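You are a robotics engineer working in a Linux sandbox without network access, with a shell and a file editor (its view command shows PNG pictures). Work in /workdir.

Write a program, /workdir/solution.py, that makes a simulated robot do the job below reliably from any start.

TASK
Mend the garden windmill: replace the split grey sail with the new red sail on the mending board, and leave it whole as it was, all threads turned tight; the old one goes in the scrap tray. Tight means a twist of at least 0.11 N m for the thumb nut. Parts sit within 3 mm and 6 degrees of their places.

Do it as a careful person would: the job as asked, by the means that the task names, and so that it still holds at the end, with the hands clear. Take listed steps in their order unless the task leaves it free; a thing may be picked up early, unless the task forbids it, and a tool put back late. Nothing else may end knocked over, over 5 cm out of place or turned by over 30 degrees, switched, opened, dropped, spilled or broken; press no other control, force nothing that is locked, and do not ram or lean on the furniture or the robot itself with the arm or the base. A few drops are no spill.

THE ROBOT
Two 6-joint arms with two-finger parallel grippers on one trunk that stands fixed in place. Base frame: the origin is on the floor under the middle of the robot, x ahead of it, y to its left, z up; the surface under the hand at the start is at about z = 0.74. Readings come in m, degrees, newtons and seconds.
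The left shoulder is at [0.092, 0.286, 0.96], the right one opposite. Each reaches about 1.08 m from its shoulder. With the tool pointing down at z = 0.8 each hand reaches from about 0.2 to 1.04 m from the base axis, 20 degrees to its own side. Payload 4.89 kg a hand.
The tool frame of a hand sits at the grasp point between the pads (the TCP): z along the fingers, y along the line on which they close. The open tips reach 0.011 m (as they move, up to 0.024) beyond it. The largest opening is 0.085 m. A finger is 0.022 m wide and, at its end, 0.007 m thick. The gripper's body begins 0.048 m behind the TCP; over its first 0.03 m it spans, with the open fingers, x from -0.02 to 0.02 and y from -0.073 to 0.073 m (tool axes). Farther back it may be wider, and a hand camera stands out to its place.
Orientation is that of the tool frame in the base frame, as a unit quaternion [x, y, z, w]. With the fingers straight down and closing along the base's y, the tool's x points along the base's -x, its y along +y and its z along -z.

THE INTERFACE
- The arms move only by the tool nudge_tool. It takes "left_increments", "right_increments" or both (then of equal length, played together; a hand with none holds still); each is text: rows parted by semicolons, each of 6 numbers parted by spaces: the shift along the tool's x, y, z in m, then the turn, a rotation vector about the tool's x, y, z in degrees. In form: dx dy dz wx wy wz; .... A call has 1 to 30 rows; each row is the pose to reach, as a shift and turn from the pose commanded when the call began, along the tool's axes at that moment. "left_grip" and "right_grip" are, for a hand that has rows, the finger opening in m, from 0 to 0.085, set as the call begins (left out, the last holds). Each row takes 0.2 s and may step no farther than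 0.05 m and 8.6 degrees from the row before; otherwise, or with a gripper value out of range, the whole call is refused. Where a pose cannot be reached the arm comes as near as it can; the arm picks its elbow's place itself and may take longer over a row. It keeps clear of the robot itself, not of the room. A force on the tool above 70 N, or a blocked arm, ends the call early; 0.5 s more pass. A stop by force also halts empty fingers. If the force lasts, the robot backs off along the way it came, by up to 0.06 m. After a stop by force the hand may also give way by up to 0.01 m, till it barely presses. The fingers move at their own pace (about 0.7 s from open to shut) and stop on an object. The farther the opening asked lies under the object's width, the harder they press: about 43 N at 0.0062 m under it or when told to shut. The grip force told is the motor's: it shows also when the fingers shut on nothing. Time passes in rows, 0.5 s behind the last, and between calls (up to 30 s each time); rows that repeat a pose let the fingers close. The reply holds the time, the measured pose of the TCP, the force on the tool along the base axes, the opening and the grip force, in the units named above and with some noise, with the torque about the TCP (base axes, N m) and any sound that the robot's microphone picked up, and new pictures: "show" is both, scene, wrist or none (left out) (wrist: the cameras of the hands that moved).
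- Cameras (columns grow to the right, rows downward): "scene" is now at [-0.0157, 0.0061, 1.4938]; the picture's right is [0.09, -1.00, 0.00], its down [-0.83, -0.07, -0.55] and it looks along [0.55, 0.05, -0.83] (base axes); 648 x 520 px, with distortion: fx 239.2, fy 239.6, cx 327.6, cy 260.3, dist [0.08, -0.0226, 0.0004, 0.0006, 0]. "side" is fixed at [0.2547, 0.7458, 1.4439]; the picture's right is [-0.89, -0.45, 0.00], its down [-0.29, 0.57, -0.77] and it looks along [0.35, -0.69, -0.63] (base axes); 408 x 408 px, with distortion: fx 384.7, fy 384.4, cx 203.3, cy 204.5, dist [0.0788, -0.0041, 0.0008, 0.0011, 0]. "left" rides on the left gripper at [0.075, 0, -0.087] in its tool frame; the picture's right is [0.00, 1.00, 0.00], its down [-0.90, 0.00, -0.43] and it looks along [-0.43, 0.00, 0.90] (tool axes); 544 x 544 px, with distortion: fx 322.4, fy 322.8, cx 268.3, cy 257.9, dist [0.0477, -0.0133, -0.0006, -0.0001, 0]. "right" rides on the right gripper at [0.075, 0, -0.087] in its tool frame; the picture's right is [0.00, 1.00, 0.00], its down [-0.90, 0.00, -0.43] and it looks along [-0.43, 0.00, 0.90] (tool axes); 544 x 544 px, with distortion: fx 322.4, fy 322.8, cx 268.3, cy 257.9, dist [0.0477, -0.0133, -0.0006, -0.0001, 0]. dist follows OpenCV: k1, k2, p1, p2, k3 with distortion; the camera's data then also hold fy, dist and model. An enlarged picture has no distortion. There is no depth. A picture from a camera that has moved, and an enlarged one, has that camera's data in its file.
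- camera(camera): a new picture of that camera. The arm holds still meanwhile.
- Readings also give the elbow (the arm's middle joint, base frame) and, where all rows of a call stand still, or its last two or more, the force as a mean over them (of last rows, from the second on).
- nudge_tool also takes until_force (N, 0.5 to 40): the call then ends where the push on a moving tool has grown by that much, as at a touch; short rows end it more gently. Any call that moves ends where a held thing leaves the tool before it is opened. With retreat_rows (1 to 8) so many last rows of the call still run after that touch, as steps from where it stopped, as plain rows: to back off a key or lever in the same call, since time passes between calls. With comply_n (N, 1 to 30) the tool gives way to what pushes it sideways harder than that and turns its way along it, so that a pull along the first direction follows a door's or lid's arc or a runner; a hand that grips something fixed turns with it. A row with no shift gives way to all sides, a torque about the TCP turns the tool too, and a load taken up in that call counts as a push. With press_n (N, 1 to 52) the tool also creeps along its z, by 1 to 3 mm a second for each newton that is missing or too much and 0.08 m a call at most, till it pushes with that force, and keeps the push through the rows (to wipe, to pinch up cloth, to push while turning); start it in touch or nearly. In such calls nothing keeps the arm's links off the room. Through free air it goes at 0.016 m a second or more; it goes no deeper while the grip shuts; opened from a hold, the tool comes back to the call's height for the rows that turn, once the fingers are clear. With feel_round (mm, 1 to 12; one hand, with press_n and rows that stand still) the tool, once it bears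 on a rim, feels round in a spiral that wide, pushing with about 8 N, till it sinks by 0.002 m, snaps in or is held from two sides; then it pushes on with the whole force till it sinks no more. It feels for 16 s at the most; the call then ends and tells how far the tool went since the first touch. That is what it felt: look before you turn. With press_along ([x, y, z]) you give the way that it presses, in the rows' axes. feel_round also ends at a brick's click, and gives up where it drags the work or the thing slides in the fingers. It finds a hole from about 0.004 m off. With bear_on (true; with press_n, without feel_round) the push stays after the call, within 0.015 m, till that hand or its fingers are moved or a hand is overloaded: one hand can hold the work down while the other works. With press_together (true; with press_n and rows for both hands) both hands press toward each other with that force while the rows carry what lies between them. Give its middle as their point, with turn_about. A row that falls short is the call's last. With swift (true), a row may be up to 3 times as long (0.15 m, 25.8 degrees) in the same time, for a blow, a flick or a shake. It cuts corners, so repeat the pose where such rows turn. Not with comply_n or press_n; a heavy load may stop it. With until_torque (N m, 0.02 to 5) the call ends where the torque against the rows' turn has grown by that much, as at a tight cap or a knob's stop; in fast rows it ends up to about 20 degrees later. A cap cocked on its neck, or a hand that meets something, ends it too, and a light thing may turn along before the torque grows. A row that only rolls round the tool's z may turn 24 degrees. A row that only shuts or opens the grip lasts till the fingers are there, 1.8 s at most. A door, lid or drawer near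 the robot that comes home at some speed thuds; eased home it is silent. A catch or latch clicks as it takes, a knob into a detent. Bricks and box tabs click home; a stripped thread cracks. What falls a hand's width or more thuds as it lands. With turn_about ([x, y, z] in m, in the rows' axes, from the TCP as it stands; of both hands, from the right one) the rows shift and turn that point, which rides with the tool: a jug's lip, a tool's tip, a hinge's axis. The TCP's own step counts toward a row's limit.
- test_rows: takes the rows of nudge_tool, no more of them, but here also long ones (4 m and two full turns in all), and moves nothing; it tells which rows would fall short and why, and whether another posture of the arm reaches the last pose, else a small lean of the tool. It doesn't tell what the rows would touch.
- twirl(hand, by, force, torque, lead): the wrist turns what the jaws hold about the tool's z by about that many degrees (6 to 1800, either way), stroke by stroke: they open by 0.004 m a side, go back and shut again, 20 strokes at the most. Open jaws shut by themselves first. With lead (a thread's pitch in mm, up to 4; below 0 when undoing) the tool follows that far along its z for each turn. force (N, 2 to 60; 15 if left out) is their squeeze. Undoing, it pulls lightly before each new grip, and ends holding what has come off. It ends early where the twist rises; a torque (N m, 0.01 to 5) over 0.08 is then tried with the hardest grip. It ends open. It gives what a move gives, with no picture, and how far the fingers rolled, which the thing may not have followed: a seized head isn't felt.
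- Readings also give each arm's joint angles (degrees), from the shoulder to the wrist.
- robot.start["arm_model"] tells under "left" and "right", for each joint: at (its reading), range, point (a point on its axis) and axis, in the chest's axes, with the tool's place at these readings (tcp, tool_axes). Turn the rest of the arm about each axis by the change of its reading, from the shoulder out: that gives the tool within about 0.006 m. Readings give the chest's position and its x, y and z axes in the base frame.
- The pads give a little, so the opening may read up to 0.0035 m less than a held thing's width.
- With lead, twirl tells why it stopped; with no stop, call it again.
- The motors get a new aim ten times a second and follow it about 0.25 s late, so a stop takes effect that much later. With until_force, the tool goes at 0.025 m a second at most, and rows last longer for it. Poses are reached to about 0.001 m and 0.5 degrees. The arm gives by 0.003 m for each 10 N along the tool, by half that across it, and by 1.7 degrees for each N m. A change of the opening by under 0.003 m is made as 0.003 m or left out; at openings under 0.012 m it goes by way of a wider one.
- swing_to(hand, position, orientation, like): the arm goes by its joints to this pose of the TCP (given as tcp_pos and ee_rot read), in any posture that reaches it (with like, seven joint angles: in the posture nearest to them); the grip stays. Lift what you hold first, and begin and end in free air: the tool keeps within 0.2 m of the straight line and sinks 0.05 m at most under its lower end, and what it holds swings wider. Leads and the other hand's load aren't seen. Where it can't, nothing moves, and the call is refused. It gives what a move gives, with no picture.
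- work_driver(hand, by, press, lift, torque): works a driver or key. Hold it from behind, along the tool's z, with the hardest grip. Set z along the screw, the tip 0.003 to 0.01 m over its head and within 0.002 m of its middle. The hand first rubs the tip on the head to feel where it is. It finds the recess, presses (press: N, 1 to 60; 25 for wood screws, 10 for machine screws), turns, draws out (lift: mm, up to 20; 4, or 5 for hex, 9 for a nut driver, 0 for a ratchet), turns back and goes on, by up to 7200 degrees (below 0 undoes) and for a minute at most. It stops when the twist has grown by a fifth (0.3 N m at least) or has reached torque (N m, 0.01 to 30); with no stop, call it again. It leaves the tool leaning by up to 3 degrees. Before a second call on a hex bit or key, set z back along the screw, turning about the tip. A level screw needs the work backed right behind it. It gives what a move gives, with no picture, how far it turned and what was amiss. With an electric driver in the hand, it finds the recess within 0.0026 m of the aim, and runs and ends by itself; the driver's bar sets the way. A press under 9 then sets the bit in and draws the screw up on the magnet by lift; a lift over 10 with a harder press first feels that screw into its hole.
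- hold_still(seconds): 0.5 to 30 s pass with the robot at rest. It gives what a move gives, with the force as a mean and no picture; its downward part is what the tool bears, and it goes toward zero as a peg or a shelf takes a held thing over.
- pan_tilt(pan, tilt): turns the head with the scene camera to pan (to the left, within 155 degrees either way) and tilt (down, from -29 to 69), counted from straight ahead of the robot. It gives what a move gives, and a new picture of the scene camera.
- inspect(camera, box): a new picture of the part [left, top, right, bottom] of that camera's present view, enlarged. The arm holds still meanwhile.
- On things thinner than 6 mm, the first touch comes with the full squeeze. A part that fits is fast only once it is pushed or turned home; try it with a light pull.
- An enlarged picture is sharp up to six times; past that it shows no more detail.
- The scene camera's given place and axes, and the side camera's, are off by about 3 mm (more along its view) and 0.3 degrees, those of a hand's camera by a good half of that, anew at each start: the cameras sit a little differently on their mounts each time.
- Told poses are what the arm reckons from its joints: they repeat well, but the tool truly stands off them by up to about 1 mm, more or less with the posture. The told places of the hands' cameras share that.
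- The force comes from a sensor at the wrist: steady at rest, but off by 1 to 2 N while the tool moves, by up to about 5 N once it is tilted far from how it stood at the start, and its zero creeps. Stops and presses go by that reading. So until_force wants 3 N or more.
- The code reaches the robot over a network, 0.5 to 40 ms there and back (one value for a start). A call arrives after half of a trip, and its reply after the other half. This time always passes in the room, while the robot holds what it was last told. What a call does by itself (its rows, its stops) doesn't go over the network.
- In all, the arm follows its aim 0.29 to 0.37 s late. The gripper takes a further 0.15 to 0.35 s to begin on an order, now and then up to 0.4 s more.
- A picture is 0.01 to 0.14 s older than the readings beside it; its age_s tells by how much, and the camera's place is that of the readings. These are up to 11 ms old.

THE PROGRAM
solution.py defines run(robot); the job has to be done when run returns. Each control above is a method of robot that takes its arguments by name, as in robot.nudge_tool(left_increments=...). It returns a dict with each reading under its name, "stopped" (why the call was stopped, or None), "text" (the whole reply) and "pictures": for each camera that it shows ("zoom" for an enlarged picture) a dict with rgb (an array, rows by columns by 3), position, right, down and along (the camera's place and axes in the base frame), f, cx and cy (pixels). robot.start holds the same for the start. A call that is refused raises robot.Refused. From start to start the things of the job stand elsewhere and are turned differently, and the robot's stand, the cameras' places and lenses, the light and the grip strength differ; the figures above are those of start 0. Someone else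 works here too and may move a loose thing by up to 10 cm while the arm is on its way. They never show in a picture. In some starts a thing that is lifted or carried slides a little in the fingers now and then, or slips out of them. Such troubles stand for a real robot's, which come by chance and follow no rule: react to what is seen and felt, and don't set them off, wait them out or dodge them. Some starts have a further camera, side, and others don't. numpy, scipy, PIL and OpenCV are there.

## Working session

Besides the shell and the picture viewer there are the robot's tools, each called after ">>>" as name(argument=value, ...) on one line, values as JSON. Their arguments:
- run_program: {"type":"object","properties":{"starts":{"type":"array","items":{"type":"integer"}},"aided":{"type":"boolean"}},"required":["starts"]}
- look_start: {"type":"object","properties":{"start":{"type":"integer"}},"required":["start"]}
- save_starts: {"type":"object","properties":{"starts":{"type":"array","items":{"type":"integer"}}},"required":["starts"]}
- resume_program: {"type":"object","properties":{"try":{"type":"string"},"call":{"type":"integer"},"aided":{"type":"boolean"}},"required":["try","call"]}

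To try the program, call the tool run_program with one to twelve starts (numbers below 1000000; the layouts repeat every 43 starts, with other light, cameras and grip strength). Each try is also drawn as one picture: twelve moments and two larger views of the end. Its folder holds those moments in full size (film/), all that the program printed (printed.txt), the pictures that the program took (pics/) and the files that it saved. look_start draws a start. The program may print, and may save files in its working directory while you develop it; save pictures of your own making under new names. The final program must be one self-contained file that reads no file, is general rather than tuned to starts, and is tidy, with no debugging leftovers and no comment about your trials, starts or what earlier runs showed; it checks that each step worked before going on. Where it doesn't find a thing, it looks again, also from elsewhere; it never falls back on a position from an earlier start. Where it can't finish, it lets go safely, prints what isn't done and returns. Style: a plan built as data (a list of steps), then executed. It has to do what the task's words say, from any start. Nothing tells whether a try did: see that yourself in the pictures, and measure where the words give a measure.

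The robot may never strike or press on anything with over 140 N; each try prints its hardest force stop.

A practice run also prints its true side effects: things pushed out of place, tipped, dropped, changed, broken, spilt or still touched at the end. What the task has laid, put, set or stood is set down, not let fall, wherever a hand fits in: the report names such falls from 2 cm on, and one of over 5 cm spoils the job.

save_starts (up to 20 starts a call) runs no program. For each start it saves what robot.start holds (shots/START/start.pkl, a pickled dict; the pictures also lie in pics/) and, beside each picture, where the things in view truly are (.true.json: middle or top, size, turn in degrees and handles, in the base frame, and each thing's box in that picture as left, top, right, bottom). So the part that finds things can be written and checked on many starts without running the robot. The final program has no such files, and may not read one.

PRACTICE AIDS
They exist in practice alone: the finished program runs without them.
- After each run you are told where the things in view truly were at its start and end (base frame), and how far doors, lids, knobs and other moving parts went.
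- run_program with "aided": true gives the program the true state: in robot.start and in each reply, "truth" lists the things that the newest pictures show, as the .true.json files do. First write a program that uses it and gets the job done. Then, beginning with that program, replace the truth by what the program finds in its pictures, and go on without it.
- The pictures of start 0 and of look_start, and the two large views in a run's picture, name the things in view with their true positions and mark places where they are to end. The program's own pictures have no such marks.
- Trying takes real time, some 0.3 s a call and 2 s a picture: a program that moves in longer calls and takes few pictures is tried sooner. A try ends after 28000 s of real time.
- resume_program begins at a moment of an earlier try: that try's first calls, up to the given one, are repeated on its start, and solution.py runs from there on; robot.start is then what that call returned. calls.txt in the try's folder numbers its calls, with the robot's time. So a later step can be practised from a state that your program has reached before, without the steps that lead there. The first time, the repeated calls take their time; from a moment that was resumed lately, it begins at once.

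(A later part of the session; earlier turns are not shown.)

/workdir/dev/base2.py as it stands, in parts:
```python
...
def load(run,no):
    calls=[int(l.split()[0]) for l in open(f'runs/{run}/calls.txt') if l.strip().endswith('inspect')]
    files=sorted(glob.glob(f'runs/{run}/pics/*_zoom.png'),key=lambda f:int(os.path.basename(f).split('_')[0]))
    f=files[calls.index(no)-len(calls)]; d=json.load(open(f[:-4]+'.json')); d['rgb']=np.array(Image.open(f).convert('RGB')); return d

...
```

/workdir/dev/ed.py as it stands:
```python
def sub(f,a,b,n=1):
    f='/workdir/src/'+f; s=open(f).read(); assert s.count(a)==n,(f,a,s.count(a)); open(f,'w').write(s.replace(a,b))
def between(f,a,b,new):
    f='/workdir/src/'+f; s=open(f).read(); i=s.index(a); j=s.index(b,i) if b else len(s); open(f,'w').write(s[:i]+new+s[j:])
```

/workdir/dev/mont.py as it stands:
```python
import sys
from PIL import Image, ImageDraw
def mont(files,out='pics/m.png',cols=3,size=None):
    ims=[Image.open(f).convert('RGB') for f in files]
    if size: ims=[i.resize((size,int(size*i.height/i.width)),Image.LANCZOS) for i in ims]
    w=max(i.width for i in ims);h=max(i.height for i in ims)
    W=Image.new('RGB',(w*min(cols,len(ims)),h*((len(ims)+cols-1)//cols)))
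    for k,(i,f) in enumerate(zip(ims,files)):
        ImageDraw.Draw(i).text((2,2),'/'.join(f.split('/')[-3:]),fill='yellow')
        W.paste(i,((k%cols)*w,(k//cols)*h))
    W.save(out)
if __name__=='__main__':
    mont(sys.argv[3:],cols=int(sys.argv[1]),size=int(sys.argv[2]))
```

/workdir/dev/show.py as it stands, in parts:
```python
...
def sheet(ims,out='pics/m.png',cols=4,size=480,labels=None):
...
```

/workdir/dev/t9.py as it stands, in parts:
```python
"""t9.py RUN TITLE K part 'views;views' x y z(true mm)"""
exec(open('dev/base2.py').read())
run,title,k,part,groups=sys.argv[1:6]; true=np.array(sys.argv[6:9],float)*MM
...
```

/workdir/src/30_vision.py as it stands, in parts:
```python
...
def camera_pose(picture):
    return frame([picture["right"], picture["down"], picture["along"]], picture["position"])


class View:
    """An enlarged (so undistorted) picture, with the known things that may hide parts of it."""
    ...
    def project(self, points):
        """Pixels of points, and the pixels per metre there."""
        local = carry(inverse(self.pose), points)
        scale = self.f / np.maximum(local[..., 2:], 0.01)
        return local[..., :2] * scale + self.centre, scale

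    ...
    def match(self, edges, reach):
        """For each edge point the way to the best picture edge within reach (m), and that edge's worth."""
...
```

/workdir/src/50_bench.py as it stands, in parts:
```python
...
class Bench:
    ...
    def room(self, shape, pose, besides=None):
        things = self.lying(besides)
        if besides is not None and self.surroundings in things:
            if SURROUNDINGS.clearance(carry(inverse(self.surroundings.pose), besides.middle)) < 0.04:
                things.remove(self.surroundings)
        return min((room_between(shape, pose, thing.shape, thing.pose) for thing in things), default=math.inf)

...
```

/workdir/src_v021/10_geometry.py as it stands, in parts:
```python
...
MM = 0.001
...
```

>>> run_program(starts=[88,89,92,95,100,105,91,96,98,103], aided=true)

```text
start 88: the program ran to its end; ended at 506 s after 220 calls; force stops 0; side effects: none; picture: runs/022_start88/film.png
truly, at the start (base frame, m): windmill hub middle [0.66, 0.02, 0.8], turned -45.0 degrees; white sail middle [0.71, -0.031, 0.81], turned -45.0 degrees; red sail middle [0.71, 0.07, 0.81], turned 45.0 degrees; white sail middle [0.61, 0.07, 0.81], turned 135.0 degrees; red sail middle [0.523, -0.276, 0.756], turned -175.0 degrees; yellow face disc middle [0.66, 0.02, 0.831], turned -90.0 degrees; green spacer bead middle [0.66, 0.02, 0.844], turned -90.0 degrees; thumb nut middle [0.66, 0.02, 0.86], turned -90.0 degrees; split grey sail middle [0.61, -0.031, 0.81], turned -135.0 degrees; scrap tray inside top [0.75, -0.225, 0.756], turned -90.0 degrees; scrap tray middle [0.75, -0.225, 0.766], turned -90.0 degrees; windmill stake middle [0.66, 0.165, 0.806], turned -90.0 degrees; purple t-shirt middle [0.615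, -0.526, 0.766], its own corners (two of the hem, then the upper outer ends) [[0.527, -0.479, 0.742], [0.643, -0.597, 0.742], [0.662, -0.575, 0.756], [0.593, -0.452, 0.741]], the middle of its top edge [0.722, -0.591, 0.748], 20% lying open; mending board middle [0.67, 0.02, 0.758], turned -90.0 degrees
truly, at the end (base frame, m): windmill hub middle [0.66, 0.02, 0.8], turned -45.0 degrees; white sail middle [0.71, -0.031, 0.811], turned -45.0 degrees; red sail middle [0.71, 0.07, 0.81], turned 45.0 degrees; white sail middle [0.61, 0.07, 0.81], turned 135.0 degrees; red sail middle [0.523, -0.276, 0.756], turned -175.0 degrees; yellow face disc middle [0.576, 0.2, 0.758], turned -136.0 degrees; green spacer bead middle [0.751, 0.269, 0.759], turned 46.0 degrees; thumb nut middle [0.751, 0.188, 0.76], turned 44.0 degrees; split grey sail middle [0.61, -0.031, 0.81], turned -135.0 degrees; scrap tray inside top [0.75, -0.225, 0.756], turned -90.0 degrees; purple t-shirt middle [0.615, -0.526, 0.766], its own corners (two of the hem, then the upper outer ends) [[0.527, -0.479, 0.742], [0.643, -0.597, 0.742], [0.662, -0.575, 0.756], [0.593, -0.452, 0.741]], the middle of its top edge [0.722, -0.591, 0.748], 20% lying open
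drop green bead
set the green bead aside: the green bead has left the fingers
put the split sail in the scrap tray: 'NoneType' object is not subscriptable
put the split sail in the scrap tray: 'NoneType' object is not subscriptable
put the split sail in the scrap tray: 'NoneType' object is not subscriptable
put the split sail in the scrap tray: 'NoneType' object is not subscriptable
put the split sail in the scrap tray: 'NoneType' object is not subscriptable
Not done: put the split sail in the scrap tray; fit the new sail; put the yellow disc back; put the green bead back; start the thumb nut on its thread; turn the thumb nut tight; see that the windmill is whole; see that the split sail lies in the tray; clear the hands

start 89: the program ran to its end; ended at 371 s after 182 calls; force stops 0; side effects: none; picture: runs/022_start89/film.png
truly, at the start (base frame, m): windmill hub middle [0.66, 0.12, 0.8], turned -45.0 degrees; white sail middle [0.71, 0.069, 0.81], turned -45.0 degrees; red sail middle [0.71, 0.17, 0.81], turned 45.0 degrees; white sail middle [0.61, 0.17, 0.81], turned 135.0 degrees; red sail middle [0.606, -0.188, 0.761], turned -177.0 degrees; yellow face disc middle [0.66, 0.12, 0.831], turned -90.0 degrees; green spacer bead middle [0.66, 0.12, 0.844], turned -90.0 degrees; thumb nut middle [0.66, 0.12, 0.86], turned -90.0 degrees; split grey sail middle [0.61, 0.069, 0.81], turned -135.0 degrees; scrap tray inside top [0.687, -0.088, 0.756], turned -1.0 degrees; windmill stake middle [0.66, 0.265, 0.806], turned -90.0 degrees; mending board middle [0.67, 0.12, 0.758], turned -90.0 degrees; scrap tray middle [0.687, -0.088, 0.766], turned -1.0 degrees; purple t-shirt middle [0.615, -0.426, 0.766], its own corners (two of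 the hem, then the upper outer ends) [[0.527, -0.379, 0.742], [0.643, -0.497, 0.742], [0.662, -0.475, 0.756], [0.593, -0.352, 0.741]], the middle of its top edge [0.722, -0.491, 0.748], 20% lying open
truly, at the end (base frame, m): windmill hub middle [0.66, 0.12, 0.8], turned -45.0 degrees; white sail middle [0.71, 0.069, 0.811], turned -45.0 degrees; red sail middle [0.71, 0.17, 0.81], turned 45.0 degrees; white sail middle [0.609, 0.17, 0.81], turned 135.0 degrees; red sail middle [0.606, -0.188, 0.761], turned -177.0 degrees; yellow face disc middle [0.75, 0.369, 0.758], turned -135.0 degrees; green spacer bead middle [0.575, 0.3, 0.759], turned -151.0 degrees; thumb nut middle [0.75, 0.289, 0.76], turned 45.0 degrees; split grey sail middle [0.61, 0.069, 0.81], turned -135.0 degrees; scrap tray inside top [0.687, -0.088, 0.756], turned -1.0 degrees; purple t-shirt middle [0.615, -0.426, 0.766], its own corners (two of the hem, then the upper outer ends) [[0.527, -0.379, 0.742], [0.643, -0.497, 0.742], [0.662, -0.475, 0.756], [0.593, -0.352, 0.741]], the middle of its top edge [0.722, -0.491, 0.748], 20% lying open; yellow duster middle [0.603, -0.715, 0.757], its own corners [[0.62, -0.717, 0.741], [0.581, -0.818, 0.747], [0.624, -0.767, 0.782], [0.643, -0.609, 0.741]], 29% lying open
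drop green bead
set the green bead aside: the green bead has left the fingers
put the split sail in the scrap tray: 'NoneType' object is not subscriptable
put the split sail in the scrap tray: 'NoneType' object is not subscriptable
put the split sail in the scrap tray: 'NoneType' object is not subscriptable
put the split sail in the scrap tray: 'NoneType' object is not subscriptable
put the split sail in the scrap tray: 'NoneType' object is not subscriptable
Not done: put the split sail in the scrap tray; fit the new sail; put the yellow disc back; put the green bead back; start the thumb nut on its thread; turn the thumb nut tight; see that the windmill is whole; see that the split sail lies in the tray; clear the hands

start 92: the program ran to its end; ended at 1525 s after 533 calls; force stops 0; side effects: none; picture: runs/022_start92/film.png
truly, at the start (base frame, m): windmill hub middle [0.61, 0.17, 0.8], turned -45.0 degrees; white sail middle [0.66, 0.119, 0.81], turned -45.0 degrees; red sail middle [0.66, 0.22, 0.81], turned 45.0 degrees; white sail middle [0.56, 0.22, 0.81], turned 135.0 degrees; red sail middle [0.484, -0.065, 0.762], turned -39.0 degrees; yellow face disc middle [0.61, 0.17, 0.831], turned -90.0 degrees; green spacer bead middle [0.61, 0.17, 0.844], turned -90.0 degrees; thumb nut middle [0.61, 0.17, 0.86], turned -90.0 degrees; split grey sail middle [0.56, 0.119, 0.81], turned -135.0 degrees; scrap tray inside top [0.649, -0.01, 0.756], turned -72.0 degrees; windmill stake middle [0.61, 0.315, 0.806], turned -90.0 degrees; scrap tray middle [0.649, -0.01, 0.766], turned -72.0 degrees; mending board middle [0.62, 0.17, 0.758], turned -90.0 degrees; windmill leaflet middle [0.952, 0.271, 0.873], turned -79.0 degrees
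truly, at the end (base frame, m): windmill hub middle [0.61, 0.17, 0.8], turned -45.0 degrees; white sail middle [0.661, 0.12, 0.811], turned -45.0 degrees; red sail middle [0.66, 0.22, 0.81], turned 45.0 degrees; white sail middle [0.56, 0.22, 0.81], turned 135.0 degrees; red sail middle [0.484, -0.066, 0.762], turned -39.0 degrees; yellow face disc middle [0.61, 0.17, 0.831], turned -89.0 degrees; green spacer bead middle [0.61, 0.17, 0.844], turned -89.0 degrees; thumb nut middle [0.547, 0.253, 0.76], turned 124.0 degrees; split grey sail middle [0.56, 0.119, 0.81], turned -135.0 degrees; scrap tray inside top [0.662, 0.013, 0.756], turned -78.0 degrees; purple t-shirt middle [0.565, -0.376, 0.766], its own corners (two of the hem, then the upper outer ends) [[0.477, -0.329, 0.742], [0.593, -0.447, 0.742], [0.612, -0.425, 0.756], [0.543, -0.302, 0.741]], the middle of its top edge [0.672, -0.441, 0.748], 20% lying open; yellow duster middle [0.553, -0.665, 0.757], its own corners [[0.57, -0.667, 0.741], [0.531, -0.768, 0.747], [0.574, -0.717, 0.782], [0.593, -0.559, 0.741]], 29% lying open; windmill stake middle [0.61, 0.315, 0.806], turned -90.0 degrees
drop thumb nut
set the thumb nut aside: the thumb nut has left the fingers
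set the thumb nut aside: the thumb nut is not to be seen
set the thumb nut aside: the thumb nut is not to be seen
set the thumb nut aside: the thumb nut is not to be seen
set the thumb nut aside: the thumb nut is not to be seen
Not done: set the thumb nut aside; set the green bead aside; set the yellow disc aside; put the split sail in the scrap tray; fit the new sail; put the yellow disc back; put the green bead back; start the thumb nut on its thread; turn the thumb nut tight; see that the windmill is whole; see that the split sail lies in the tray; clear the hands

start 95: the program ran to its end; ended at 335 s after 157 calls; force stops 0; side effects: none; picture: runs/022_start95/film.png
truly, at the start (base frame, m): windmill hub middle [0.61, 0.12, 0.8], turned -45.0 degrees; white sail middle [0.66, 0.069, 0.81], turned -45.0 degrees; red sail middle [0.66, 0.17, 0.81], turned 45.0 degrees; white sail middle [0.56, 0.17, 0.81], turned 135.0 degrees; red sail middle [0.46, -0.157, 0.755], turned 60.0 degrees; yellow face disc middle [0.61, 0.12, 0.831], turned -90.0 degrees; green spacer bead middle [0.61, 0.12, 0.844], turned -90.0 degrees; thumb nut middle [0.61, 0.12, 0.86], turned -90.0 degrees; split grey sail middle [0.56, 0.069, 0.81], turned -135.0 degrees; scrap tray inside top [0.649, -0.085, 0.756], turned 125.0 degrees; scrap tray middle [0.649, -0.085, 0.766], turned 125.0 degrees; windmill stake middle [0.61, 0.265, 0.806], turned -90.0 degrees; purple t-shirt middle [0.565, -0.426, 0.766], its own corners (two of the hem, then the upper outer ends) [[0.477, -0.379, 0.742], [0.593, -0.497, 0.742], [0.612, -0.475, 0.756], [0.543, -0.352, 0.741]], the middle of its top edge [0.672, -0.491, 0.748], 20% lying open; mending board middle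 [0.62, 0.12, 0.758], turned -90.0 degrees; windmill leaflet middle [0.947, 0.178, 0.873], turned -88.0 degrees
truly, at the end (base frame, m): windmill hub middle [0.61, 0.12, 0.8], turned -45.0 degrees; white sail middle [0.661, 0.07, 0.811], turned -45.0 degrees; red sail middle [0.66, 0.171, 0.81], turned 45.0 degrees; white sail middle [0.56, 0.17, 0.81], turned 135.0 degrees; red sail middle [0.46, -0.157, 0.755], turned 60.0 degrees; yellow face disc middle [0.7, 0.37, 0.758], turned -136.0 degrees; green spacer bead middle [0.525, 0.299, 0.759], turned -136.0 degrees; thumb nut middle [0.7, 0.29, 0.76], turned 45.0 degrees; split grey sail middle [0.56, 0.069, 0.81], turned -135.0 degrees; scrap tray inside top [0.649, -0.085, 0.756], turned 125.0 degrees; purple t-shirt middle [0.565, -0.426, 0.766], its own corners (two of the hem, then the upper outer ends) [[0.477, -0.379, 0.742], [0.593, -0.497, 0.742], [0.612, -0.475, 0.756], [0.543, -0.352, 0.741]], the middle of its top edge [0.672, -0.491, 0.748], 20% lying open; yellow duster middle [0.553, -0.715, 0.757], its own corners [[0.57, -0.717, 0.741], [0.531, -0.818, 0.747], [0.574, -0.767, 0.782], [0.593, -0.609, 0.741]], 29% lying open
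put the split sail in the scrap tray: 'NoneType' object is not subscriptable
put the split sail in the scrap tray: 'NoneType' object is not subscriptable
put the split sail in the scrap tray: 'NoneType' object is not subscriptable
put the split sail in the scrap tray: 'NoneType' object is not subscriptable
put the split sail in the scrap tray: 'NoneType' object is not subscriptable
Not done: put the split sail in the scrap tray; fit the new sail; put the yellow disc back; put the green bead back; start the thumb nut on its thread; turn the thumb nut tight; see that the windmill is whole; see that the split sail lies in the tray; clear the hands

start 100: the program ran to its end; ended at 393 s after 190 calls; force stops 0; side effects: mill bead on the floor; picture: runs/022_start100/film.png
truly, at the start (base frame, m): windmill hub middle [0.61, 0.02, 0.8], turned -45.0 degrees; white sail middle [0.66, -0.031, 0.81], turned -45.0 degrees; red sail middle [0.66, 0.07, 0.81], turned 45.0 degrees; white sail middle [0.56, 0.07, 0.81], turned 135.0 degrees; red sail middle [0.473, -0.289, 0.758], turned -107.0 degrees; yellow face disc middle [0.61, 0.02, 0.831], turned -90.0 degrees; green spacer bead middle [0.61, 0.02, 0.844], turned -90.0 degrees; thumb nut middle [0.61, 0.02, 0.86], turned -90.0 degrees; split grey sail middle [0.56, -0.031, 0.81], turned -135.0 degrees; scrap tray inside top [0.659, -0.192, 0.756], turned -96.0 degrees; scrap tray middle [0.659, -0.192, 0.766], turned -96.0 degrees; windmill stake middle [0.61, 0.165, 0.806], turned -90.0 degrees; mending board middle [0.62, 0.02, 0.758], turned -90.0 degrees; windmill leaflet middle [0.952, 0.138, 0.873], turned -101.0 degrees; purple t-shirt middle [0.565, -0.526, 0.766], its own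 corners (two of the hem, then the upper outer ends) [[0.477, -0.479, 0.742], [0.593, -0.597, 0.742], [0.612, -0.575, 0.756], [0.543, -0.452, 0.741]], the middle of its top edge [0.672, -0.591, 0.748], 20% lying open; folded purple t-shirt middle [0.861, -0.533, 0.771], turned -89.0 degrees
truly, at the end (base frame, m): windmill hub middle [0.61, 0.02, 0.8], turned -45.0 degrees; white sail middle [0.661, -0.031, 0.811], turned -45.0 degrees; red sail middle [0.66, 0.07, 0.81], turned 45.0 degrees; white sail middle [0.559, 0.07, 0.81], turned 135.0 degrees; red sail middle [0.473, -0.289, 0.758], turned -107.0 degrees; yellow face disc middle [0.61, 0.02, 0.831], turned -90.0 degrees; green spacer bead middle [0.586, 0.669, 0.007], turned -155.0 degrees; thumb nut middle [0.704, 0.187, 0.76], turned 43.0 degrees; split grey sail middle [0.56, -0.031, 0.81], turned -135.0 degrees; scrap tray inside top [0.659, -0.192, 0.756], turned -96.0 degrees; purple t-shirt middle [0.565, -0.526, 0.766], its own corners (two of the hem, then the upper outer ends) [[0.477, -0.479, 0.742], [0.593, -0.597, 0.742], [0.612, -0.575, 0.756], [0.543, -0.452, 0.741]], the middle of its top edge [0.672, -0.591, 0.748], 20% lying open
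drop green bead
set the green bead aside: the green bead has left the fingers
set the green bead aside: the green bead is not to be seen
set the green bead aside: the green bead is not to be seen
set the green bead aside: the green bead is not to be seen
set the green bead aside: the green bead is not to be seen
Not done: set the green bead aside; set the yellow disc aside; put the split sail in the scrap tray; fit the new sail; put the yellow disc back; put the green bead back; start the thumb nut on its thread; turn the thumb nut tight; see that the windmill is whole; see that the split sail lies in the tray; clear the hands

start 105: the program ran to its end; ended at 368 s after 178 calls; force stops 0; side effects: none; picture: runs/022_start105/film.png
truly, at the start (base frame, m): windmill hub middle [0.61, 0.02, 0.8], turned -45.0 degrees; white sail middle [0.66, -0.031, 0.81], turned -45.0 degrees; red sail middle [0.66, 0.07, 0.81], turned 45.0 degrees; white sail middle [0.56, 0.07, 0.81], turned 135.0 degrees; red sail middle [0.53, -0.292, 0.759], turned -47.0 degrees; yellow face disc middle [0.61, 0.02, 0.831], turned -90.0 degrees; green spacer bead middle [0.61, 0.02, 0.844], turned -90.0 degrees; thumb nut middle [0.61, 0.02, 0.86], turned -90.0 degrees; split grey sail middle [0.56, -0.031, 0.81], turned -135.0 degrees; scrap tray inside top [0.7, -0.225, 0.756], turned -90.0 degrees; scrap tray middle [0.7, -0.225, 0.766], turned -90.0 degrees; windmill stake middle [0.61, 0.165, 0.806], turned -90.0 degrees; purple t-shirt middle [0.565, -0.526, 0.766], its own corners (two of the hem, then the upper outer ends) [[0.477, -0.479, 0.742], [0.593, -0.597, 0.742], [0.612, -0.575, 0.756], [0.543, -0.452, 0.741]], the middle of its top edge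 [0.672, -0.591, 0.748], 20% lying open; mending board middle [0.62, 0.02, 0.758], turned -90.0 degrees; folded purple t-shirt middle [0.861, -0.533, 0.771], turned -89.0 degrees; folded purple t-shirt middle [0.859, -0.541, 0.75], turned -91.0 degrees
truly, at the end (base frame, m): windmill hub middle [0.611, 0.02, 0.8], turned -45.0 degrees; white sail middle [0.661, -0.03, 0.811], turned -45.0 degrees; red sail middle [0.661, 0.071, 0.81], turned 45.0 degrees; white sail middle [0.56, 0.071, 0.81], turned 135.0 degrees; red sail middle [0.53, -0.292, 0.759], turned -47.0 degrees; yellow face disc middle [0.701, 0.27, 0.758], turned -90.0 degrees; green spacer bead middle [0.526, 0.2, 0.759], turned -137.0 degrees; thumb nut middle [0.702, 0.191, 0.76], turned 42.0 degrees; split grey sail middle [0.56, -0.03, 0.81], turned -135.0 degrees; scrap tray inside top [0.7, -0.225, 0.756], turned -90.0 degrees; purple t-shirt middle [0.565, -0.526, 0.766], its own corners (two of the hem, then the upper outer ends) [[0.477, -0.479, 0.742], [0.593, -0.597, 0.742], [0.612, -0.575, 0.756], [0.543, -0.452, 0.741]], the middle of its top edge [0.672, -0.591, 0.748], 20% lying open
drop yellow disc
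set the yellow disc aside: the yellow disc has left the fingers
put the split sail in the scrap tray: 'NoneType' object is not subscriptable
put the split sail in the scrap tray: 'NoneType' object is not subscriptable
put the split sail in the scrap tray: 'NoneType' object is not subscriptable
put the split sail in the scrap tray: 'NoneType' object is not subscriptable
put the split sail in the scrap tray: 'NoneType' object is not subscriptable
Not done: put the split sail in the scrap tray; fit the new sail; put the yellow disc back; put the green bead back; start the thumb nut on its thread; turn the thumb nut tight; see that the windmill is whole; see that the split sail lies in the tray; clear the hands

start 91: the program ran to its end; ended at 361 s after 178 calls; force stops 0; side effects: none; picture: runs/022_start91/film.png
truly, at the start (base frame, m): windmill hub middle [0.56, 0.17, 0.8], turned -45.0 degrees; white sail middle [0.61, 0.119, 0.81], turned -45.0 degrees; red sail middle [0.61, 0.22, 0.81], turned 45.0 degrees; white sail middle [0.51, 0.22, 0.81], turned 135.0 degrees; red sail middle [0.505, -0.147, 0.758], turned -120.0 degrees; yellow face disc middle [0.56, 0.17, 0.831], turned -90.0 degrees; green spacer bead middle [0.56, 0.17, 0.844], turned -90.0 degrees; thumb nut middle [0.56, 0.17, 0.86], turned -90.0 degrees; split grey sail middle [0.51, 0.119, 0.81], turned -135.0 degrees; scrap tray inside top [0.65, -0.075, 0.756], turned -90.0 degrees; scrap tray middle [0.65, -0.075, 0.766], turned -90.0 degrees; windmill stake middle [0.56, 0.315, 0.806], turned -90.0 degrees; folded purple t-shirt middle [0.811, -0.383, 0.771], turned -89.0 degrees; purple t-shirt middle [0.515, -0.376, 0.766], its own corners (two of the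 hem, then the upper outer ends) [[0.427, -0.329, 0.742], [0.543, -0.447, 0.742], [0.562, -0.425, 0.756], [0.493, -0.302, 0.741]], the middle of its top edge [0.622, -0.441, 0.748], 20% lying open; folded purple t-shirt middle [0.809, -0.391, 0.75], turned -91.0 degrees; mending board middle [0.57, 0.17, 0.758], turned -90.0 degrees
truly, at the end (base frame, m): windmill hub middle [0.56, 0.17, 0.8], turned -45.0 degrees; white sail middle [0.61, 0.119, 0.81], turned -45.0 degrees; red sail middle [0.61, 0.22, 0.81], turned 45.0 degrees; white sail middle [0.509, 0.22, 0.811], turned 135.0 degrees; red sail middle [0.505, -0.147, 0.758], turned -120.0 degrees; yellow face disc middle [0.65, 0.42, 0.758], turned -135.0 degrees; green spacer bead middle [0.65, 0.339, 0.759], turned -136.0 degrees; thumb nut middle [0.475, 0.35, 0.76], turned 0.0 degrees; split grey sail middle [0.509, 0.119, 0.81], turned -135.0 degrees; scrap tray inside top [0.65, -0.075, 0.756], turned -90.0 degrees; purple t-shirt middle [0.515, -0.376, 0.766], its own corners (two of the hem, then the upper outer ends) [[0.427, -0.329, 0.742], [0.543, -0.447, 0.742], [0.562, -0.425, 0.756], [0.493, -0.302, 0.741]], the middle of its top edge [0.622, -0.441, 0.748], 20% lying open; yellow duster middle [0.503, -0.665, 0.757], its own corners [[0.52, -0.667, 0.741], [0.481, -0.768, 0.747], [0.524, -0.717, 0.782], [0.543, -0.559, 0.741]], 29% lying open; windmill stake middle [0.56, 0.315, 0.806], turned -90.0 degrees
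drop thumb nut
set the thumb nut aside: the thumb nut has left the fingers
put the split sail in the scrap tray: 'NoneType' object is not subscriptable
put the split sail in the scrap tray: 'NoneType' object is not subscriptable
put the split sail in the scrap tray: 'NoneType' object is not subscriptable
put the split sail in the scrap tray: 'NoneType' object is not subscriptable
put the split sail in the scrap tray: 'NoneType' object is not subscriptable
Not done: put the split sail in the scrap tray; fit the new sail; put the yellow disc back; put the green bead back; start the thumb nut on its thread; turn the thumb nut tight; see that the windmill is whole; see that the split sail lies in the tray; clear the hands

start 96: the program ran to its end; ended at 507 s after 226 calls; force stops 0; side effects: none; picture: runs/022_start96/film.png
truly, at the start (base frame, m): windmill hub middle [0.71, 0.07, 0.8], turned -45.0 degrees; white sail middle [0.76, 0.019, 0.81], turned -45.0 degrees; red sail middle [0.76, 0.12, 0.81], turned 45.0 degrees; white sail middle [0.66, 0.12, 0.81], turned 135.0 degrees; red sail middle [0.572, -0.198, 0.758], turned 134.0 degrees; yellow face disc middle [0.71, 0.07, 0.831], turned -90.0 degrees; green spacer bead middle [0.71, 0.07, 0.844], turned -90.0 degrees; thumb nut middle [0.71, 0.07, 0.86], turned -90.0 degrees; split grey sail middle [0.66, 0.019, 0.81], turned -135.0 degrees; scrap tray inside top [0.76, -0.095, 0.756], turned -121.0 degrees; windmill stake middle [0.71, 0.215, 0.806], turned -90.0 degrees; scrap tray middle [0.76, -0.095, 0.766], turned -121.0 degrees
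truly, at the end (base frame, m): windmill hub middle [0.71, 0.07, 0.8], turned -45.0 degrees; white sail middle [0.76, 0.02, 0.811], turned -45.0 degrees; red sail middle [0.76, 0.121, 0.81], turned 45.0 degrees; white sail middle [0.659, 0.121, 0.81], turned 135.0 degrees; red sail middle [0.572, -0.198, 0.758], turned 135.0 degrees; yellow face disc middle [0.806, 0.318, 0.758], turned -78.0 degrees; green spacer bead middle [0.629, 0.252, 0.759], turned -46.0 degrees; thumb nut middle [0.805, 0.237, 0.76], turned 43.0 degrees; split grey sail middle [0.659, 0.02, 0.81], turned -135.0 degrees; scrap tray inside top [0.76, -0.095, 0.756], turned -121.0 degrees; purple t-shirt middle [0.665, -0.476, 0.766], its own corners (two of the hem, then the upper outer ends) [[0.577, -0.429, 0.742], [0.693, -0.547, 0.742], [0.712, -0.525, 0.756], [0.643, -0.402, 0.741]], the middle of its top edge [0.772, -0.541, 0.748], 20% lying open
drop green bead
set the green bead aside: the green bead has left the fingers
drop yellow disc
set the yellow disc aside: the yellow disc has left the fingers
put the split sail in the scrap tray: 'NoneType' object is not subscriptable
put the split sail in the scrap tray: 'NoneType' object is not subscriptable
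put the split sail in the scrap tray: 'NoneType' object is not subscriptable
put the split sail in the scrap tray: 'NoneType' object is not subscriptable
put the split sail in the scrap tray: 'NoneType' object is not subscriptable
Not done: put the split sail in the scrap tray; fit the new sail; put the yellow disc back; put the green bead back; start the thumb nut on its thread; turn the thumb nut tight; see that the windmill is whole; see that the split sail lies in the tray; clear the hands

start 98: the program ran to its end; ended at 372 s after 181 calls; force stops 0; side effects: none; picture: runs/022_start98/film.png
truly, at the start (base frame, m): windmill hub middle [0.51, 0.07, 0.8], turned -45.0 degrees; white sail middle [0.56, 0.019, 0.81], turned -45.0 degrees; red sail middle [0.56, 0.12, 0.81], turned 45.0 degrees; white sail middle [0.46, 0.12, 0.81], turned 135.0 degrees; red sail middle [0.396, -0.203, 0.761], turned -56.0 degrees; yellow face disc middle [0.51, 0.07, 0.831], turned -90.0 degrees; green spacer bead middle [0.51, 0.07, 0.844], turned -90.0 degrees; thumb nut middle [0.51, 0.07, 0.86], turned -90.0 degrees; split grey sail middle [0.46, 0.019, 0.81], turned -135.0 degrees; scrap tray inside top [0.574, -0.115, 0.756], turned -6.0 degrees; scrap tray middle [0.574, -0.115, 0.766], turned -6.0 degrees; windmill stake middle [0.51, 0.215, 0.806], turned -90.0 degrees; windmill leaflet middle [0.816, 0.075, 0.873], turned -84.0 degrees; mending board middle [0.52, 0.07, 0.758], turned -90.0 degrees; purple t-shirt middle [0.465, -0.476, 0.766], its own corners (two of the hem, then the upper outer ends) [[0.377, -0.429, 0.742], [0.493, -0.547, 0.742], [0.512, -0.525, 0.756], [0.443, -0.402, 0.741]], the middle of its top edge [0.572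, -0.541, 0.748], 20% lying open
truly, at the end (base frame, m): windmill hub middle [0.51, 0.07, 0.8], turned -45.0 degrees; white sail middle [0.56, 0.02, 0.811], turned -45.0 degrees; red sail middle [0.56, 0.12, 0.81], turned 45.0 degrees; white sail middle [0.459, 0.12, 0.81], turned 135.0 degrees; red sail middle [0.396, -0.203, 0.761], turned -56.0 degrees; yellow face disc middle [0.601, 0.319, 0.758], turned -137.0 degrees; green spacer bead middle [0.601, 0.24, 0.759], turned -136.0 degrees; thumb nut middle [0.425, 0.25, 0.76], turned 0.0 degrees; split grey sail middle [0.46, 0.019, 0.81], turned -135.0 degrees; scrap tray inside top [0.574, -0.115, 0.756], turned -6.0 degrees; purple t-shirt middle [0.465, -0.476, 0.766], its own corners (two of the hem, then the upper outer ends) [[0.377, -0.429, 0.742], [0.493, -0.547, 0.742], [0.512, -0.525, 0.756], [0.443, -0.402, 0.741]], the middle of its top edge [0.572, -0.541, 0.748], 20% lying open; folded purple t-shirt middle [0.761, -0.483, 0.771], turned -89.0 degrees; yellow duster middle [0.453, -0.765, 0.757], its own corners [[0.47, -0.767, 0.741], [0.431, -0.868, 0.747], [0.474, -0.817, 0.782], [0.493, -0.659, 0.741]], 29% lying open; folded purple t-shirt middle [0.759, -0.491, 0.75], turned -91.0 degrees
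drop thumb nut
set the thumb nut aside: the thumb nut has left the fingers
put the split sail in the scrap tray: 'NoneType' object is not subscriptable
put the split sail in the scrap tray: 'NoneType' object is not subscriptable
put the split sail in the scrap tray: 'NoneType' object is not subscriptable
put the split sail in the scrap tray: 'NoneType' object is not subscriptable
put the split sail in the scrap tray: 'NoneType' object is not subscriptable
Not done: put the split sail in the scrap tray; fit the new sail; put the yellow disc back; put the green bead back; start the thumb nut on its thread; turn the thumb nut tight; see that the windmill is whole; see that the split sail lies in the tray; clear the hands

start 103: the program ran to its end; ended at 328 s after 157 calls; force stops 0; side effects: none; picture: runs/022_start103/film.png
truly, at the start (base frame, m): windmill hub middle [0.56, 0.17, 0.8], turned -45.0 degrees; white sail middle [0.61, 0.119, 0.81], turned -45.0 degrees; red sail middle [0.61, 0.22, 0.81], turned 45.0 degrees; white sail middle [0.51, 0.22, 0.81], turned 135.0 degrees; red sail middle [0.47, -0.066, 0.776], turned -90.0 degrees; yellow face disc middle [0.56, 0.17, 0.831], turned -90.0 degrees; green spacer bead middle [0.56, 0.17, 0.844], turned -90.0 degrees; thumb nut middle [0.56, 0.17, 0.86], turned -90.0 degrees; split grey sail middle [0.51, 0.119, 0.81], turned -135.0 degrees; scrap tray inside top [0.603, -0.002, 0.756], turned -13.0 degrees; scrap tray middle [0.603, -0.002, 0.766], turned -13.0 degrees; windmill stake middle [0.56, 0.315, 0.806], turned -90.0 degrees; mending board middle [0.57, 0.17, 0.758], turned -90.0 degrees; purple t-shirt middle [0.515, -0.376, 0.766], its own corners (two of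 the hem, then the upper outer ends) [[0.427, -0.329, 0.742], [0.543, -0.447, 0.742], [0.562, -0.425, 0.756], [0.493, -0.302, 0.741]], the middle of its top edge [0.622, -0.441, 0.748], 20% lying open; windmill leaflet middle [0.894, 0.282, 0.873], turned -87.0 degrees
truly, at the end (base frame, m): windmill hub middle [0.56, 0.17, 0.8], turned -45.0 degrees; white sail middle [0.61, 0.12, 0.81], turned -45.0 degrees; red sail middle [0.61, 0.221, 0.81], turned 45.0 degrees; white sail middle [0.509, 0.22, 0.81], turned 135.0 degrees; red sail middle [0.47, -0.066, 0.776], turned -90.0 degrees; yellow face disc middle [0.651, 0.42, 0.758], turned -136.0 degrees; green spacer bead middle [0.476, 0.35, 0.759], turned -137.0 degrees; thumb nut middle [0.651, 0.339, 0.76], turned 45.0 degrees; split grey sail middle [0.509, 0.12, 0.81], turned -135.0 degrees; scrap tray inside top [0.603, -0.002, 0.756], turned -13.0 degrees; purple t-shirt middle [0.515, -0.376, 0.766], its own corners (two of the hem, then the upper outer ends) [[0.427, -0.329, 0.742], [0.543, -0.447, 0.742], [0.562, -0.425, 0.756], [0.493, -0.302, 0.741]], the middle of its top edge [0.622, -0.441, 0.748], 20% lying open; yellow duster middle [0.503, -0.665, 0.757], its own corners [[0.52, -0.667, 0.741], [0.481, -0.768, 0.747], [0.524, -0.717, 0.782], [0.543, -0.559, 0.741]], 29% lying open; windmill stake middle [0.56, 0.315, 0.806], turned -90.0 degrees
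put the split sail in the scrap tray: 'NoneType' object is not subscriptable
put the split sail in the scrap tray: 'NoneType' object is not subscriptable
put the split sail in the scrap tray: 'NoneType' object is not subscriptable
put the split sail in the scrap tray: 'NoneType' object is not subscriptable
put the split sail in the scrap tray: 'NoneType' object is not subscriptable
Not done: put the split sail in the scrap tray; fit the new sail; put the yellow disc back; put the green bead back; start the thumb nut on its thread; turn the thumb nut tight; see that the windmill is whole; see that the split sail lies in the tray; clear the hands
```

```bash
cd /workdir && grep -A12 "TROUBLE TypeError" runs/022_start88/log.txt | tail -14 | cut -c1-160; grep -n "STEP\|TROUBLE\|FORCED" runs/022_start92/log.txt | cut -c1-160; awk '/<- recognise/{k=$3" "$4; if(!(k in m)){o[n++]=k; m[k]=0} if($2>m[k])m[k]=$2} END{for(i=0;i<n&&i<40;i++)printf "%s %s; ",o[i],m[o[i]]}' runs/022_start92/log.txt
```

```text
--
TROUBLE TypeError("'NoneType' object is not subscriptable") Traceback (most recent call last):
  File "solution.py", line 1769, in f
    try: return step(job, *a)
                ~~~~^^^^^^^^^
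  File "solution.py", line 1528, in discard
    self.locate(self.tray)
    ~~~~~~~~~~~^^^^^^^^^^^
  File "solution.py", line 1036, in locate
    if self.confirm(thing, point, held):
       ~~~~~~~~~~~~^^^^^^^^^^^^^^^^^^^^
  File "solution.py", line 1057, in confirm
    pose = thing.righted(max(found, key=lambda entry: merit(*entry))[1])
                         ~~~^^^^^^^^^^^^^^^^^^^^^^^^^^^^^^^^^^^^^^^^
1:STEP find the windmill call 0 clock 0.0 real 0
23:STEP calibrate the left camera call 3 clock 5.5 real 31
29:STEP calibrate the right camera call 9 clock 26.6 real 49
36:STEP undo the thumb nut call 17 clock 44.4 real 66
95:STEP set the thumb nut aside call 68 clock 158.9 real 228
101:FORCED DROP thumb nut [645.9 238.5 909.2]
103:TROUBLE Trouble('the thumb nut has left the fingers') 
108:STEP set the thumb nut aside call 76 clock 168.3 real 238
1098:TROUBLE Trouble('the thumb nut is not to be seen') 
1103:STEP set the thumb nut aside call 237 clock 687.5 real 978
1777:TROUBLE Trouble('the thumb nut is not to be seen') 
1782:STEP set the thumb nut aside call 342 clock 976.6 real 1347
2386:TROUBLE Trouble('the thumb nut is not to be seen') 
2391:STEP set the thumb nut aside call 433 clock 1234.2 real 1630
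3050:TROUBLE Trouble('the thumb nut is not to be seen') 
[3] <- 0.96; [78] <- 0.94; [84, 86] 0.27; [88, 90] 0.21; [91] <- 0.98; [93, 95] 0.29; [97, 99] 0.40; [101] <- 0.69; [107] <- 0.69; [109, 111] 0.19; [114] <- 0.74; [116, 118] 0.60; [120, 122] 0.34; [124, 126] 0.41; [128] <- 0.76; [130, 132] 0.36; [134, 136] 0.69; [144] <- 0.71; [146, 148] 0.25; [149] <- 0.94; [152, 154] 0.17; [157, 159] 0.40; [162] <- 0.85; [165, 167] 0.40; [169, 171] 0.32; [174] <- 0.80; [177, 179] 0.29; [181, 183] 0.28; [185, 187] 0.43; [190] <- 0.78; [192, 194] 0.59; [196, 198] 0.37; [200, 202] 0.61; [204] <- 0.81; [206, 208] 0.37; [210, 212] 0.29; [214, 216] 0.44; [219] <- 0.62; [221] <- 0.76; [223, 225] 0.27; 
```

```bash
cd /workdir && ls runs/022_start92/film | tail -5; python3 dev/mont.py 2 600 $(ls runs/022_start92/film/* | tail -2)
```

```text
07_709s.png
08_926s.png
09_1142s.png
10_1348s.png
11_1525s.png
```

View /workdir/pics/m.png

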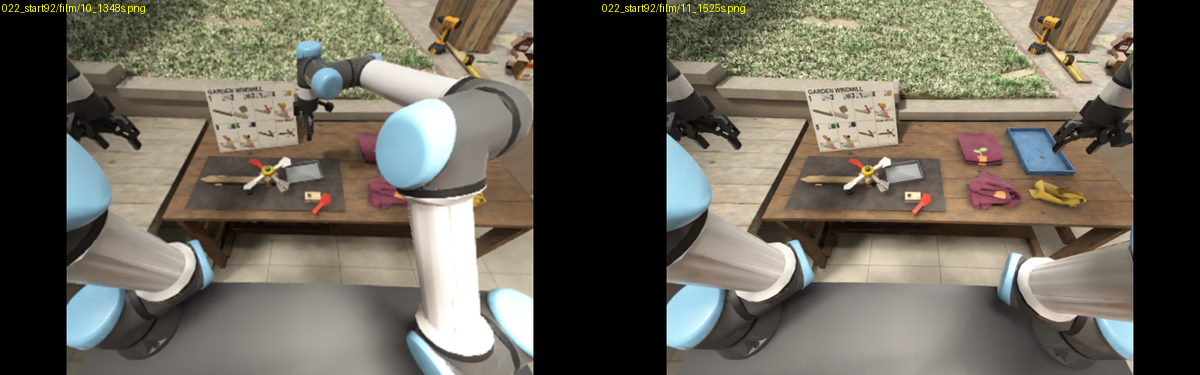

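```bash
cd /workdir && python3 - <<'EOF'
exec(open('/workdir/dev/ed.py').read())
sub('50_bench.py','if besides is not None and self.surroundings in things:','if besides is not None and besides.local is not None and self.surroundings in things:')
EOF
grep -n "SET thumb" runs/022_start92/log.txt | tail -8 | cut -c1-200; cat > dev/t10.py <<'EOF'
exec(open('dev/base2.py').read())
run=sys.argv[1]; P=np.array(sys.argv[2:5],float)*MM; ims=[]
for no in map(int,sys.argv[5:]):
    pic=load(run,no); v=View(pic,camera_pose(pic)); u,s=v.project(P); im=pic['rgb'].copy()
    cv2.circle(im,tuple(int(x) for x in u),int(0.03*s[0]),(255,0,255),1); cv2.putText(im,str(no),(4,30),0,1,(255,255,0),2); ims.append(im)
sheet(ims,cols=4,size=400)
EOF
cat dev/show.py | head -20; python3 dev/t10.py 022_start92 547 253 760 78 91 101 107 114 128 144 149
```

```text
45:    SET thumb nut <- reach_nut [610.18 170.37 859.21] [-135.    0.    0.] err [ 0.18  0.37 -0.79] d [-0.   -0.   -0.05] 
93:    SET thumb nut <- undo_nut [610.18 170.37 874.02] [-43.9  -0.    0. ] err [0.18 0.37 0.02] d [0. 0. 7.] inhand [-0.26  0.1  27.78] [   0.1    0.2 -111.3]
97:    SET thumb nut <- see_held [610.63 170.39 885.93] [-44.8  -0.2  -0.1] err [ 0.63  0.39 -1.07] d [ 0.27 -0.11 -0.19] inhand [-0.26 -0.19 27.97] [  -0.2    0.1 -112.3]
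102:    SET thumb nut <- lose [646.21 238.77 889.83] [-27.   -0.4  -0. ] err [ 99.21 -14.23 129.83] d [0. 0. 0.] 
470:    SET thumb nut <- confirm [687.95  74.73 763.77] [106.8  30.4  88.3] err [ 140.95 -178.27    3.77] d [  33.49 -166.62 -117.68] 
471:    SET thumb nut <- lose [687.95  74.73 763.77] [106.8  30.4  88.3] err [ 140.95 -178.27    3.77] d [0. 0. 0.] 
import cv2,numpy as np
def sheet(ims,out='pics/m.png',cols=4,size=480,labels=None):
    tiles=[]
    for k,im in enumerate(ims):
        s=size/max(im.shape[:2]); im=cv2.resize(im,None,fx=s,fy=s,interpolation=cv2.INTER_AREA if s<1 else cv2.INTER_CUBIC)
        t=np.zeros((size,size,3),np.uint8); t[:im.shape[0],:im.shape[1]]=im[:size,:size] if im.ndim==3 else im[:size,:size,None]
        if labels: cv2.putText(t,str(labels[k]),(3,14),0,0.45,(255,255,0),1,cv2.LINE_AA)
        tiles.append(t)
    while len(tiles)%cols: tiles.append(np.zeros((size,size,3),np.uint8))
    W=np.vstack([np.hstack(tiles[i:i+cols]) for i in range(0,len(tiles),cols)])
    cv2.imwrite(out,W[:,:,::-1])
```

View /workdir/pics/m.png

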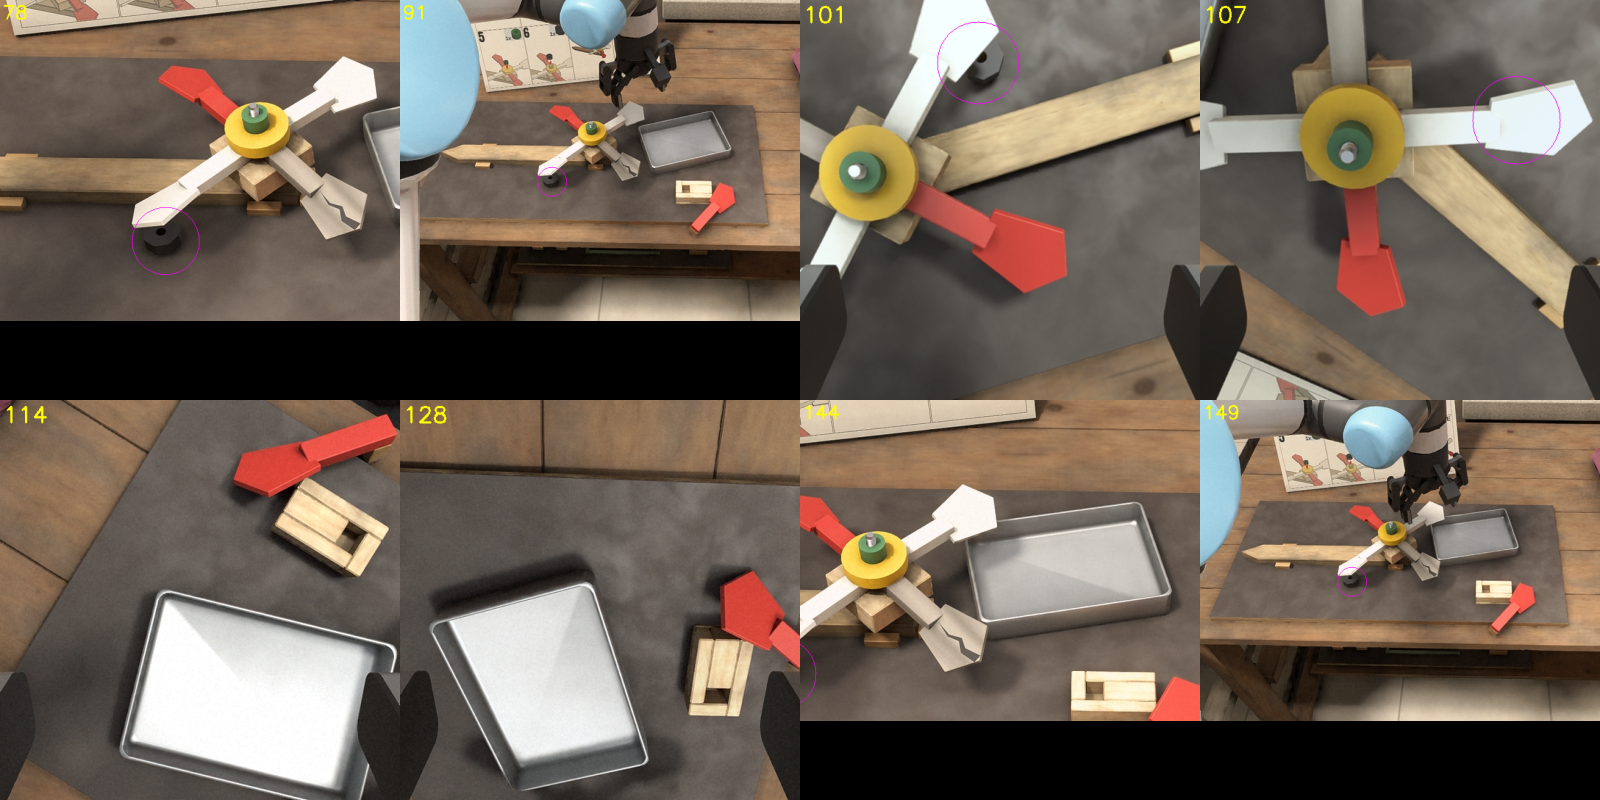

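```bash
cd /workdir && python3 - <<'EOF'
import glob,re,numpy as np,collections
D=collections.defaultdict(list)
for f in sorted(glob.glob('runs/01[6-9]*/log.txt')+glob.glob('runs/02*/log.txt')):
    best=0;key=None
    for l in open(f):
        m=re.match(r'\s+agree ([\d.]+) \[(\d+, \d+)\]',l)
        if m:
            best=max(best,float(m[1])) if m[2]==key else float(m[1]); key=m[2]
        m=re.match(r'\s+SET (.*) <- confirm \[([^\]]*)\] .* err \[([^\]]*)\]',l)
        if m:
            e=np.linalg.norm(np.array(m[3].split(),float)); z=float(m[2].split()[2])
            D[m[1]+(' FALSE' if e>8 else '')+(' high' if z>772 and 'sail' in m[1] else '')].append(best)
for k,v in D.items(): print(k,len(v),sorted(v)[:14])
EOF
```

```text
scrap tray 37 [0.77, 0.81, 0.81, 0.81, 0.82, 0.83, 0.83, 0.84, 0.85, 0.85, 0.87, 0.87, 0.88, 0.88]
new red sail 45 [0.81, 0.87, 0.87, 0.87, 0.88, 0.9, 0.91, 0.93, 0.94, 0.94, 0.94, 0.94, 0.95, 0.96]
green bead 19 [0.84, 0.86, 0.92, 0.93, 0.93, 0.93, 0.96, 0.96, 0.97, 0.98, 0.98, 0.98, 0.99, 0.99]
new red sail high 8 [0.9, 0.9, 0.91, 0.91, 0.96, 0.96, 0.97, 0.98]
yellow disc 26 [0.89, 0.96, 0.96, 0.97, 0.97, 0.98, 0.98, 0.98, 0.99, 0.99, 0.99, 0.99, 0.99, 1.0]
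split grey sail 2 [0.94, 0.96]
thumb nut 10 [0.74, 0.81, 0.82, 0.82, 0.83, 0.84, 0.86, 0.88, 0.9, 0.92]
split grey sail FALSE 1 [0.86]
thumb nut FALSE 5 [0.53, 0.53, 0.54, 0.64, 0.69]
```

```bash
cd /workdir && cat dev/t_all2.py; cat dev/t_drop.py; nproc; (seq 0 42 | xargs -P 4 -n 11 python3 dev/t_all2.py | sort -n > /tmp/plan_before.txt); cut -c1-230 /tmp/plan_before.txt | head -12
```

```text
exec(open('dev/base2.py').read())
PS=pickle.load(open('dev/poses.pkl','rb'))
def fresh(n):
    j,red=setup(n)
    for name,xy in (('nut',(90,170)),('bead',(-85,180)),('disc',(90,250))):
        th=j.parts[name]; th.settle(laid(th.shape,UPRIGHT,place(j.board.pose)+np.r_[xy,0]*MM))
    j.parts['old sail'].lose(); return j
for n in map(int,sys.argv[1:]):
    j=fresh(n); th=j.parts['new sail']; th.settle(PS[n]); print(n,Rotation.from_matrix(PS[n][:3,:3]).as_euler('ZYX',degrees=True).round().astype(int),mock_take(j,th,j.seat(th),'right').replace('  ',' '),flush=True)
exec(open('dev/base2.py').read())
PS=pickle.load(open('dev/poses.pkl','rb')); rng=np.random.default_rng(int(sys.argv[1]))
def fresh(n):
    j,red=setup(n)
    for name,xy in (('nut',(90,170)),('bead',(-85,180)),('disc',(90,250))):
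        th=j.parts[name]; th.settle(laid(th.shape,UPRIGHT,place(j.board.pose)+np.r_[xy,0]*MM))
    j.parts['old sail'].lose(); return j
if sys.argv[1]=='0':
    j=fresh(41); th=j.parts['new sail']; th.settle(PS[41]); print(41,mock_take(j,th,j.seat(th),'right'))
for name,atts in (('bead',[ON_SIDE@turn(Z,s) for s in (0,15)]),('nut',[ON_SIDE,UPSIDE_DOWN]),('new sail',[turn(Y,-1)@turn(X,-90),turn(X,170),turn(X,90),turn(Y,12)@turn(X,-32)])):
  for att in atts:
    for k in range(int(sys.argv[2])):
        n=rng.integers(43); j=fresh(n); th=j.parts[name]; th.local=np.eye(4); th.lose()
        while True:
            xy=rng.uniform((-.14,-.3),(.14,.3)); yaw=rng.uniform(0,360); P=laid(th.shape,turn(Z,yaw)@att,place(j.board.pose)+np.r_[xy,0])
            if j.room(th.shape,shift(z=.003)@P,th)>0.002 and np.linalg.norm(xy)>0.05 and (len(sys.argv)<4 or j.room(th.shape,shift(z=.015)@P,th)<0.012): break
        th.settle(th.righted(P))
        sp=j.seat(th) if name!='nut' else Spot(j.hub,[turn(Z, yaw) @ shift(z=STUD_TOP - 1 * MM) for yaw in range(0, 360, 45)],MM,True,10)
        print(name,Rotation.from_matrix(att[:3,:3]).as_euler('ZYX',degrees=True).round().astype(int),n,(xy*1e3).astype(int),int(yaw),mock_take(j,th,sp,'left' if name!='new sail' else 'right'),flush=True)
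2
0 [-151   21   -3] r tip [31. 0. 1.] w18+12 lean 7 (2s)
1 [ 56  -1 -23] r tip [30. 0. 1.] w18+12 lean 23 (1s)
2 [-175   18  -13] r tip [31. 0. 1.] w18+12 lean 13 (1s)
3 [-177   13  -16] r tip [30. 0. 1.] w18+12 lean 20 (2s)
4 [124  12 -41] r tip [12. 0. 4.] w18+12 lean 49 (4s)
5 [-120   16  -28] r tip [31. 0. 1.] w18+12 lean 27 (3s)
6 [-39  -3  17] r tip [30. 0. 1.] w18+12 lean 17 (2s)
7 [129   9 -58] RELAY r tip [34. -0. 6.] w12 lean 33 -> tip [4. 0. 2.] (7s)
8 [-90   7  -3] r tip [30. 0. 4.] w18+12 lean 8 (1s)
9 [ 60   6 -27] r tip [30. 0. 1.] w18+12 lean 28 (1s)
10 [134  16 -29] r tip [31. 0. 1.] w18+12 lean 28 (1s)
11 [-86   9  -4] r tip [30. 0. 4.] w18+12 lean 10 (1s)
```

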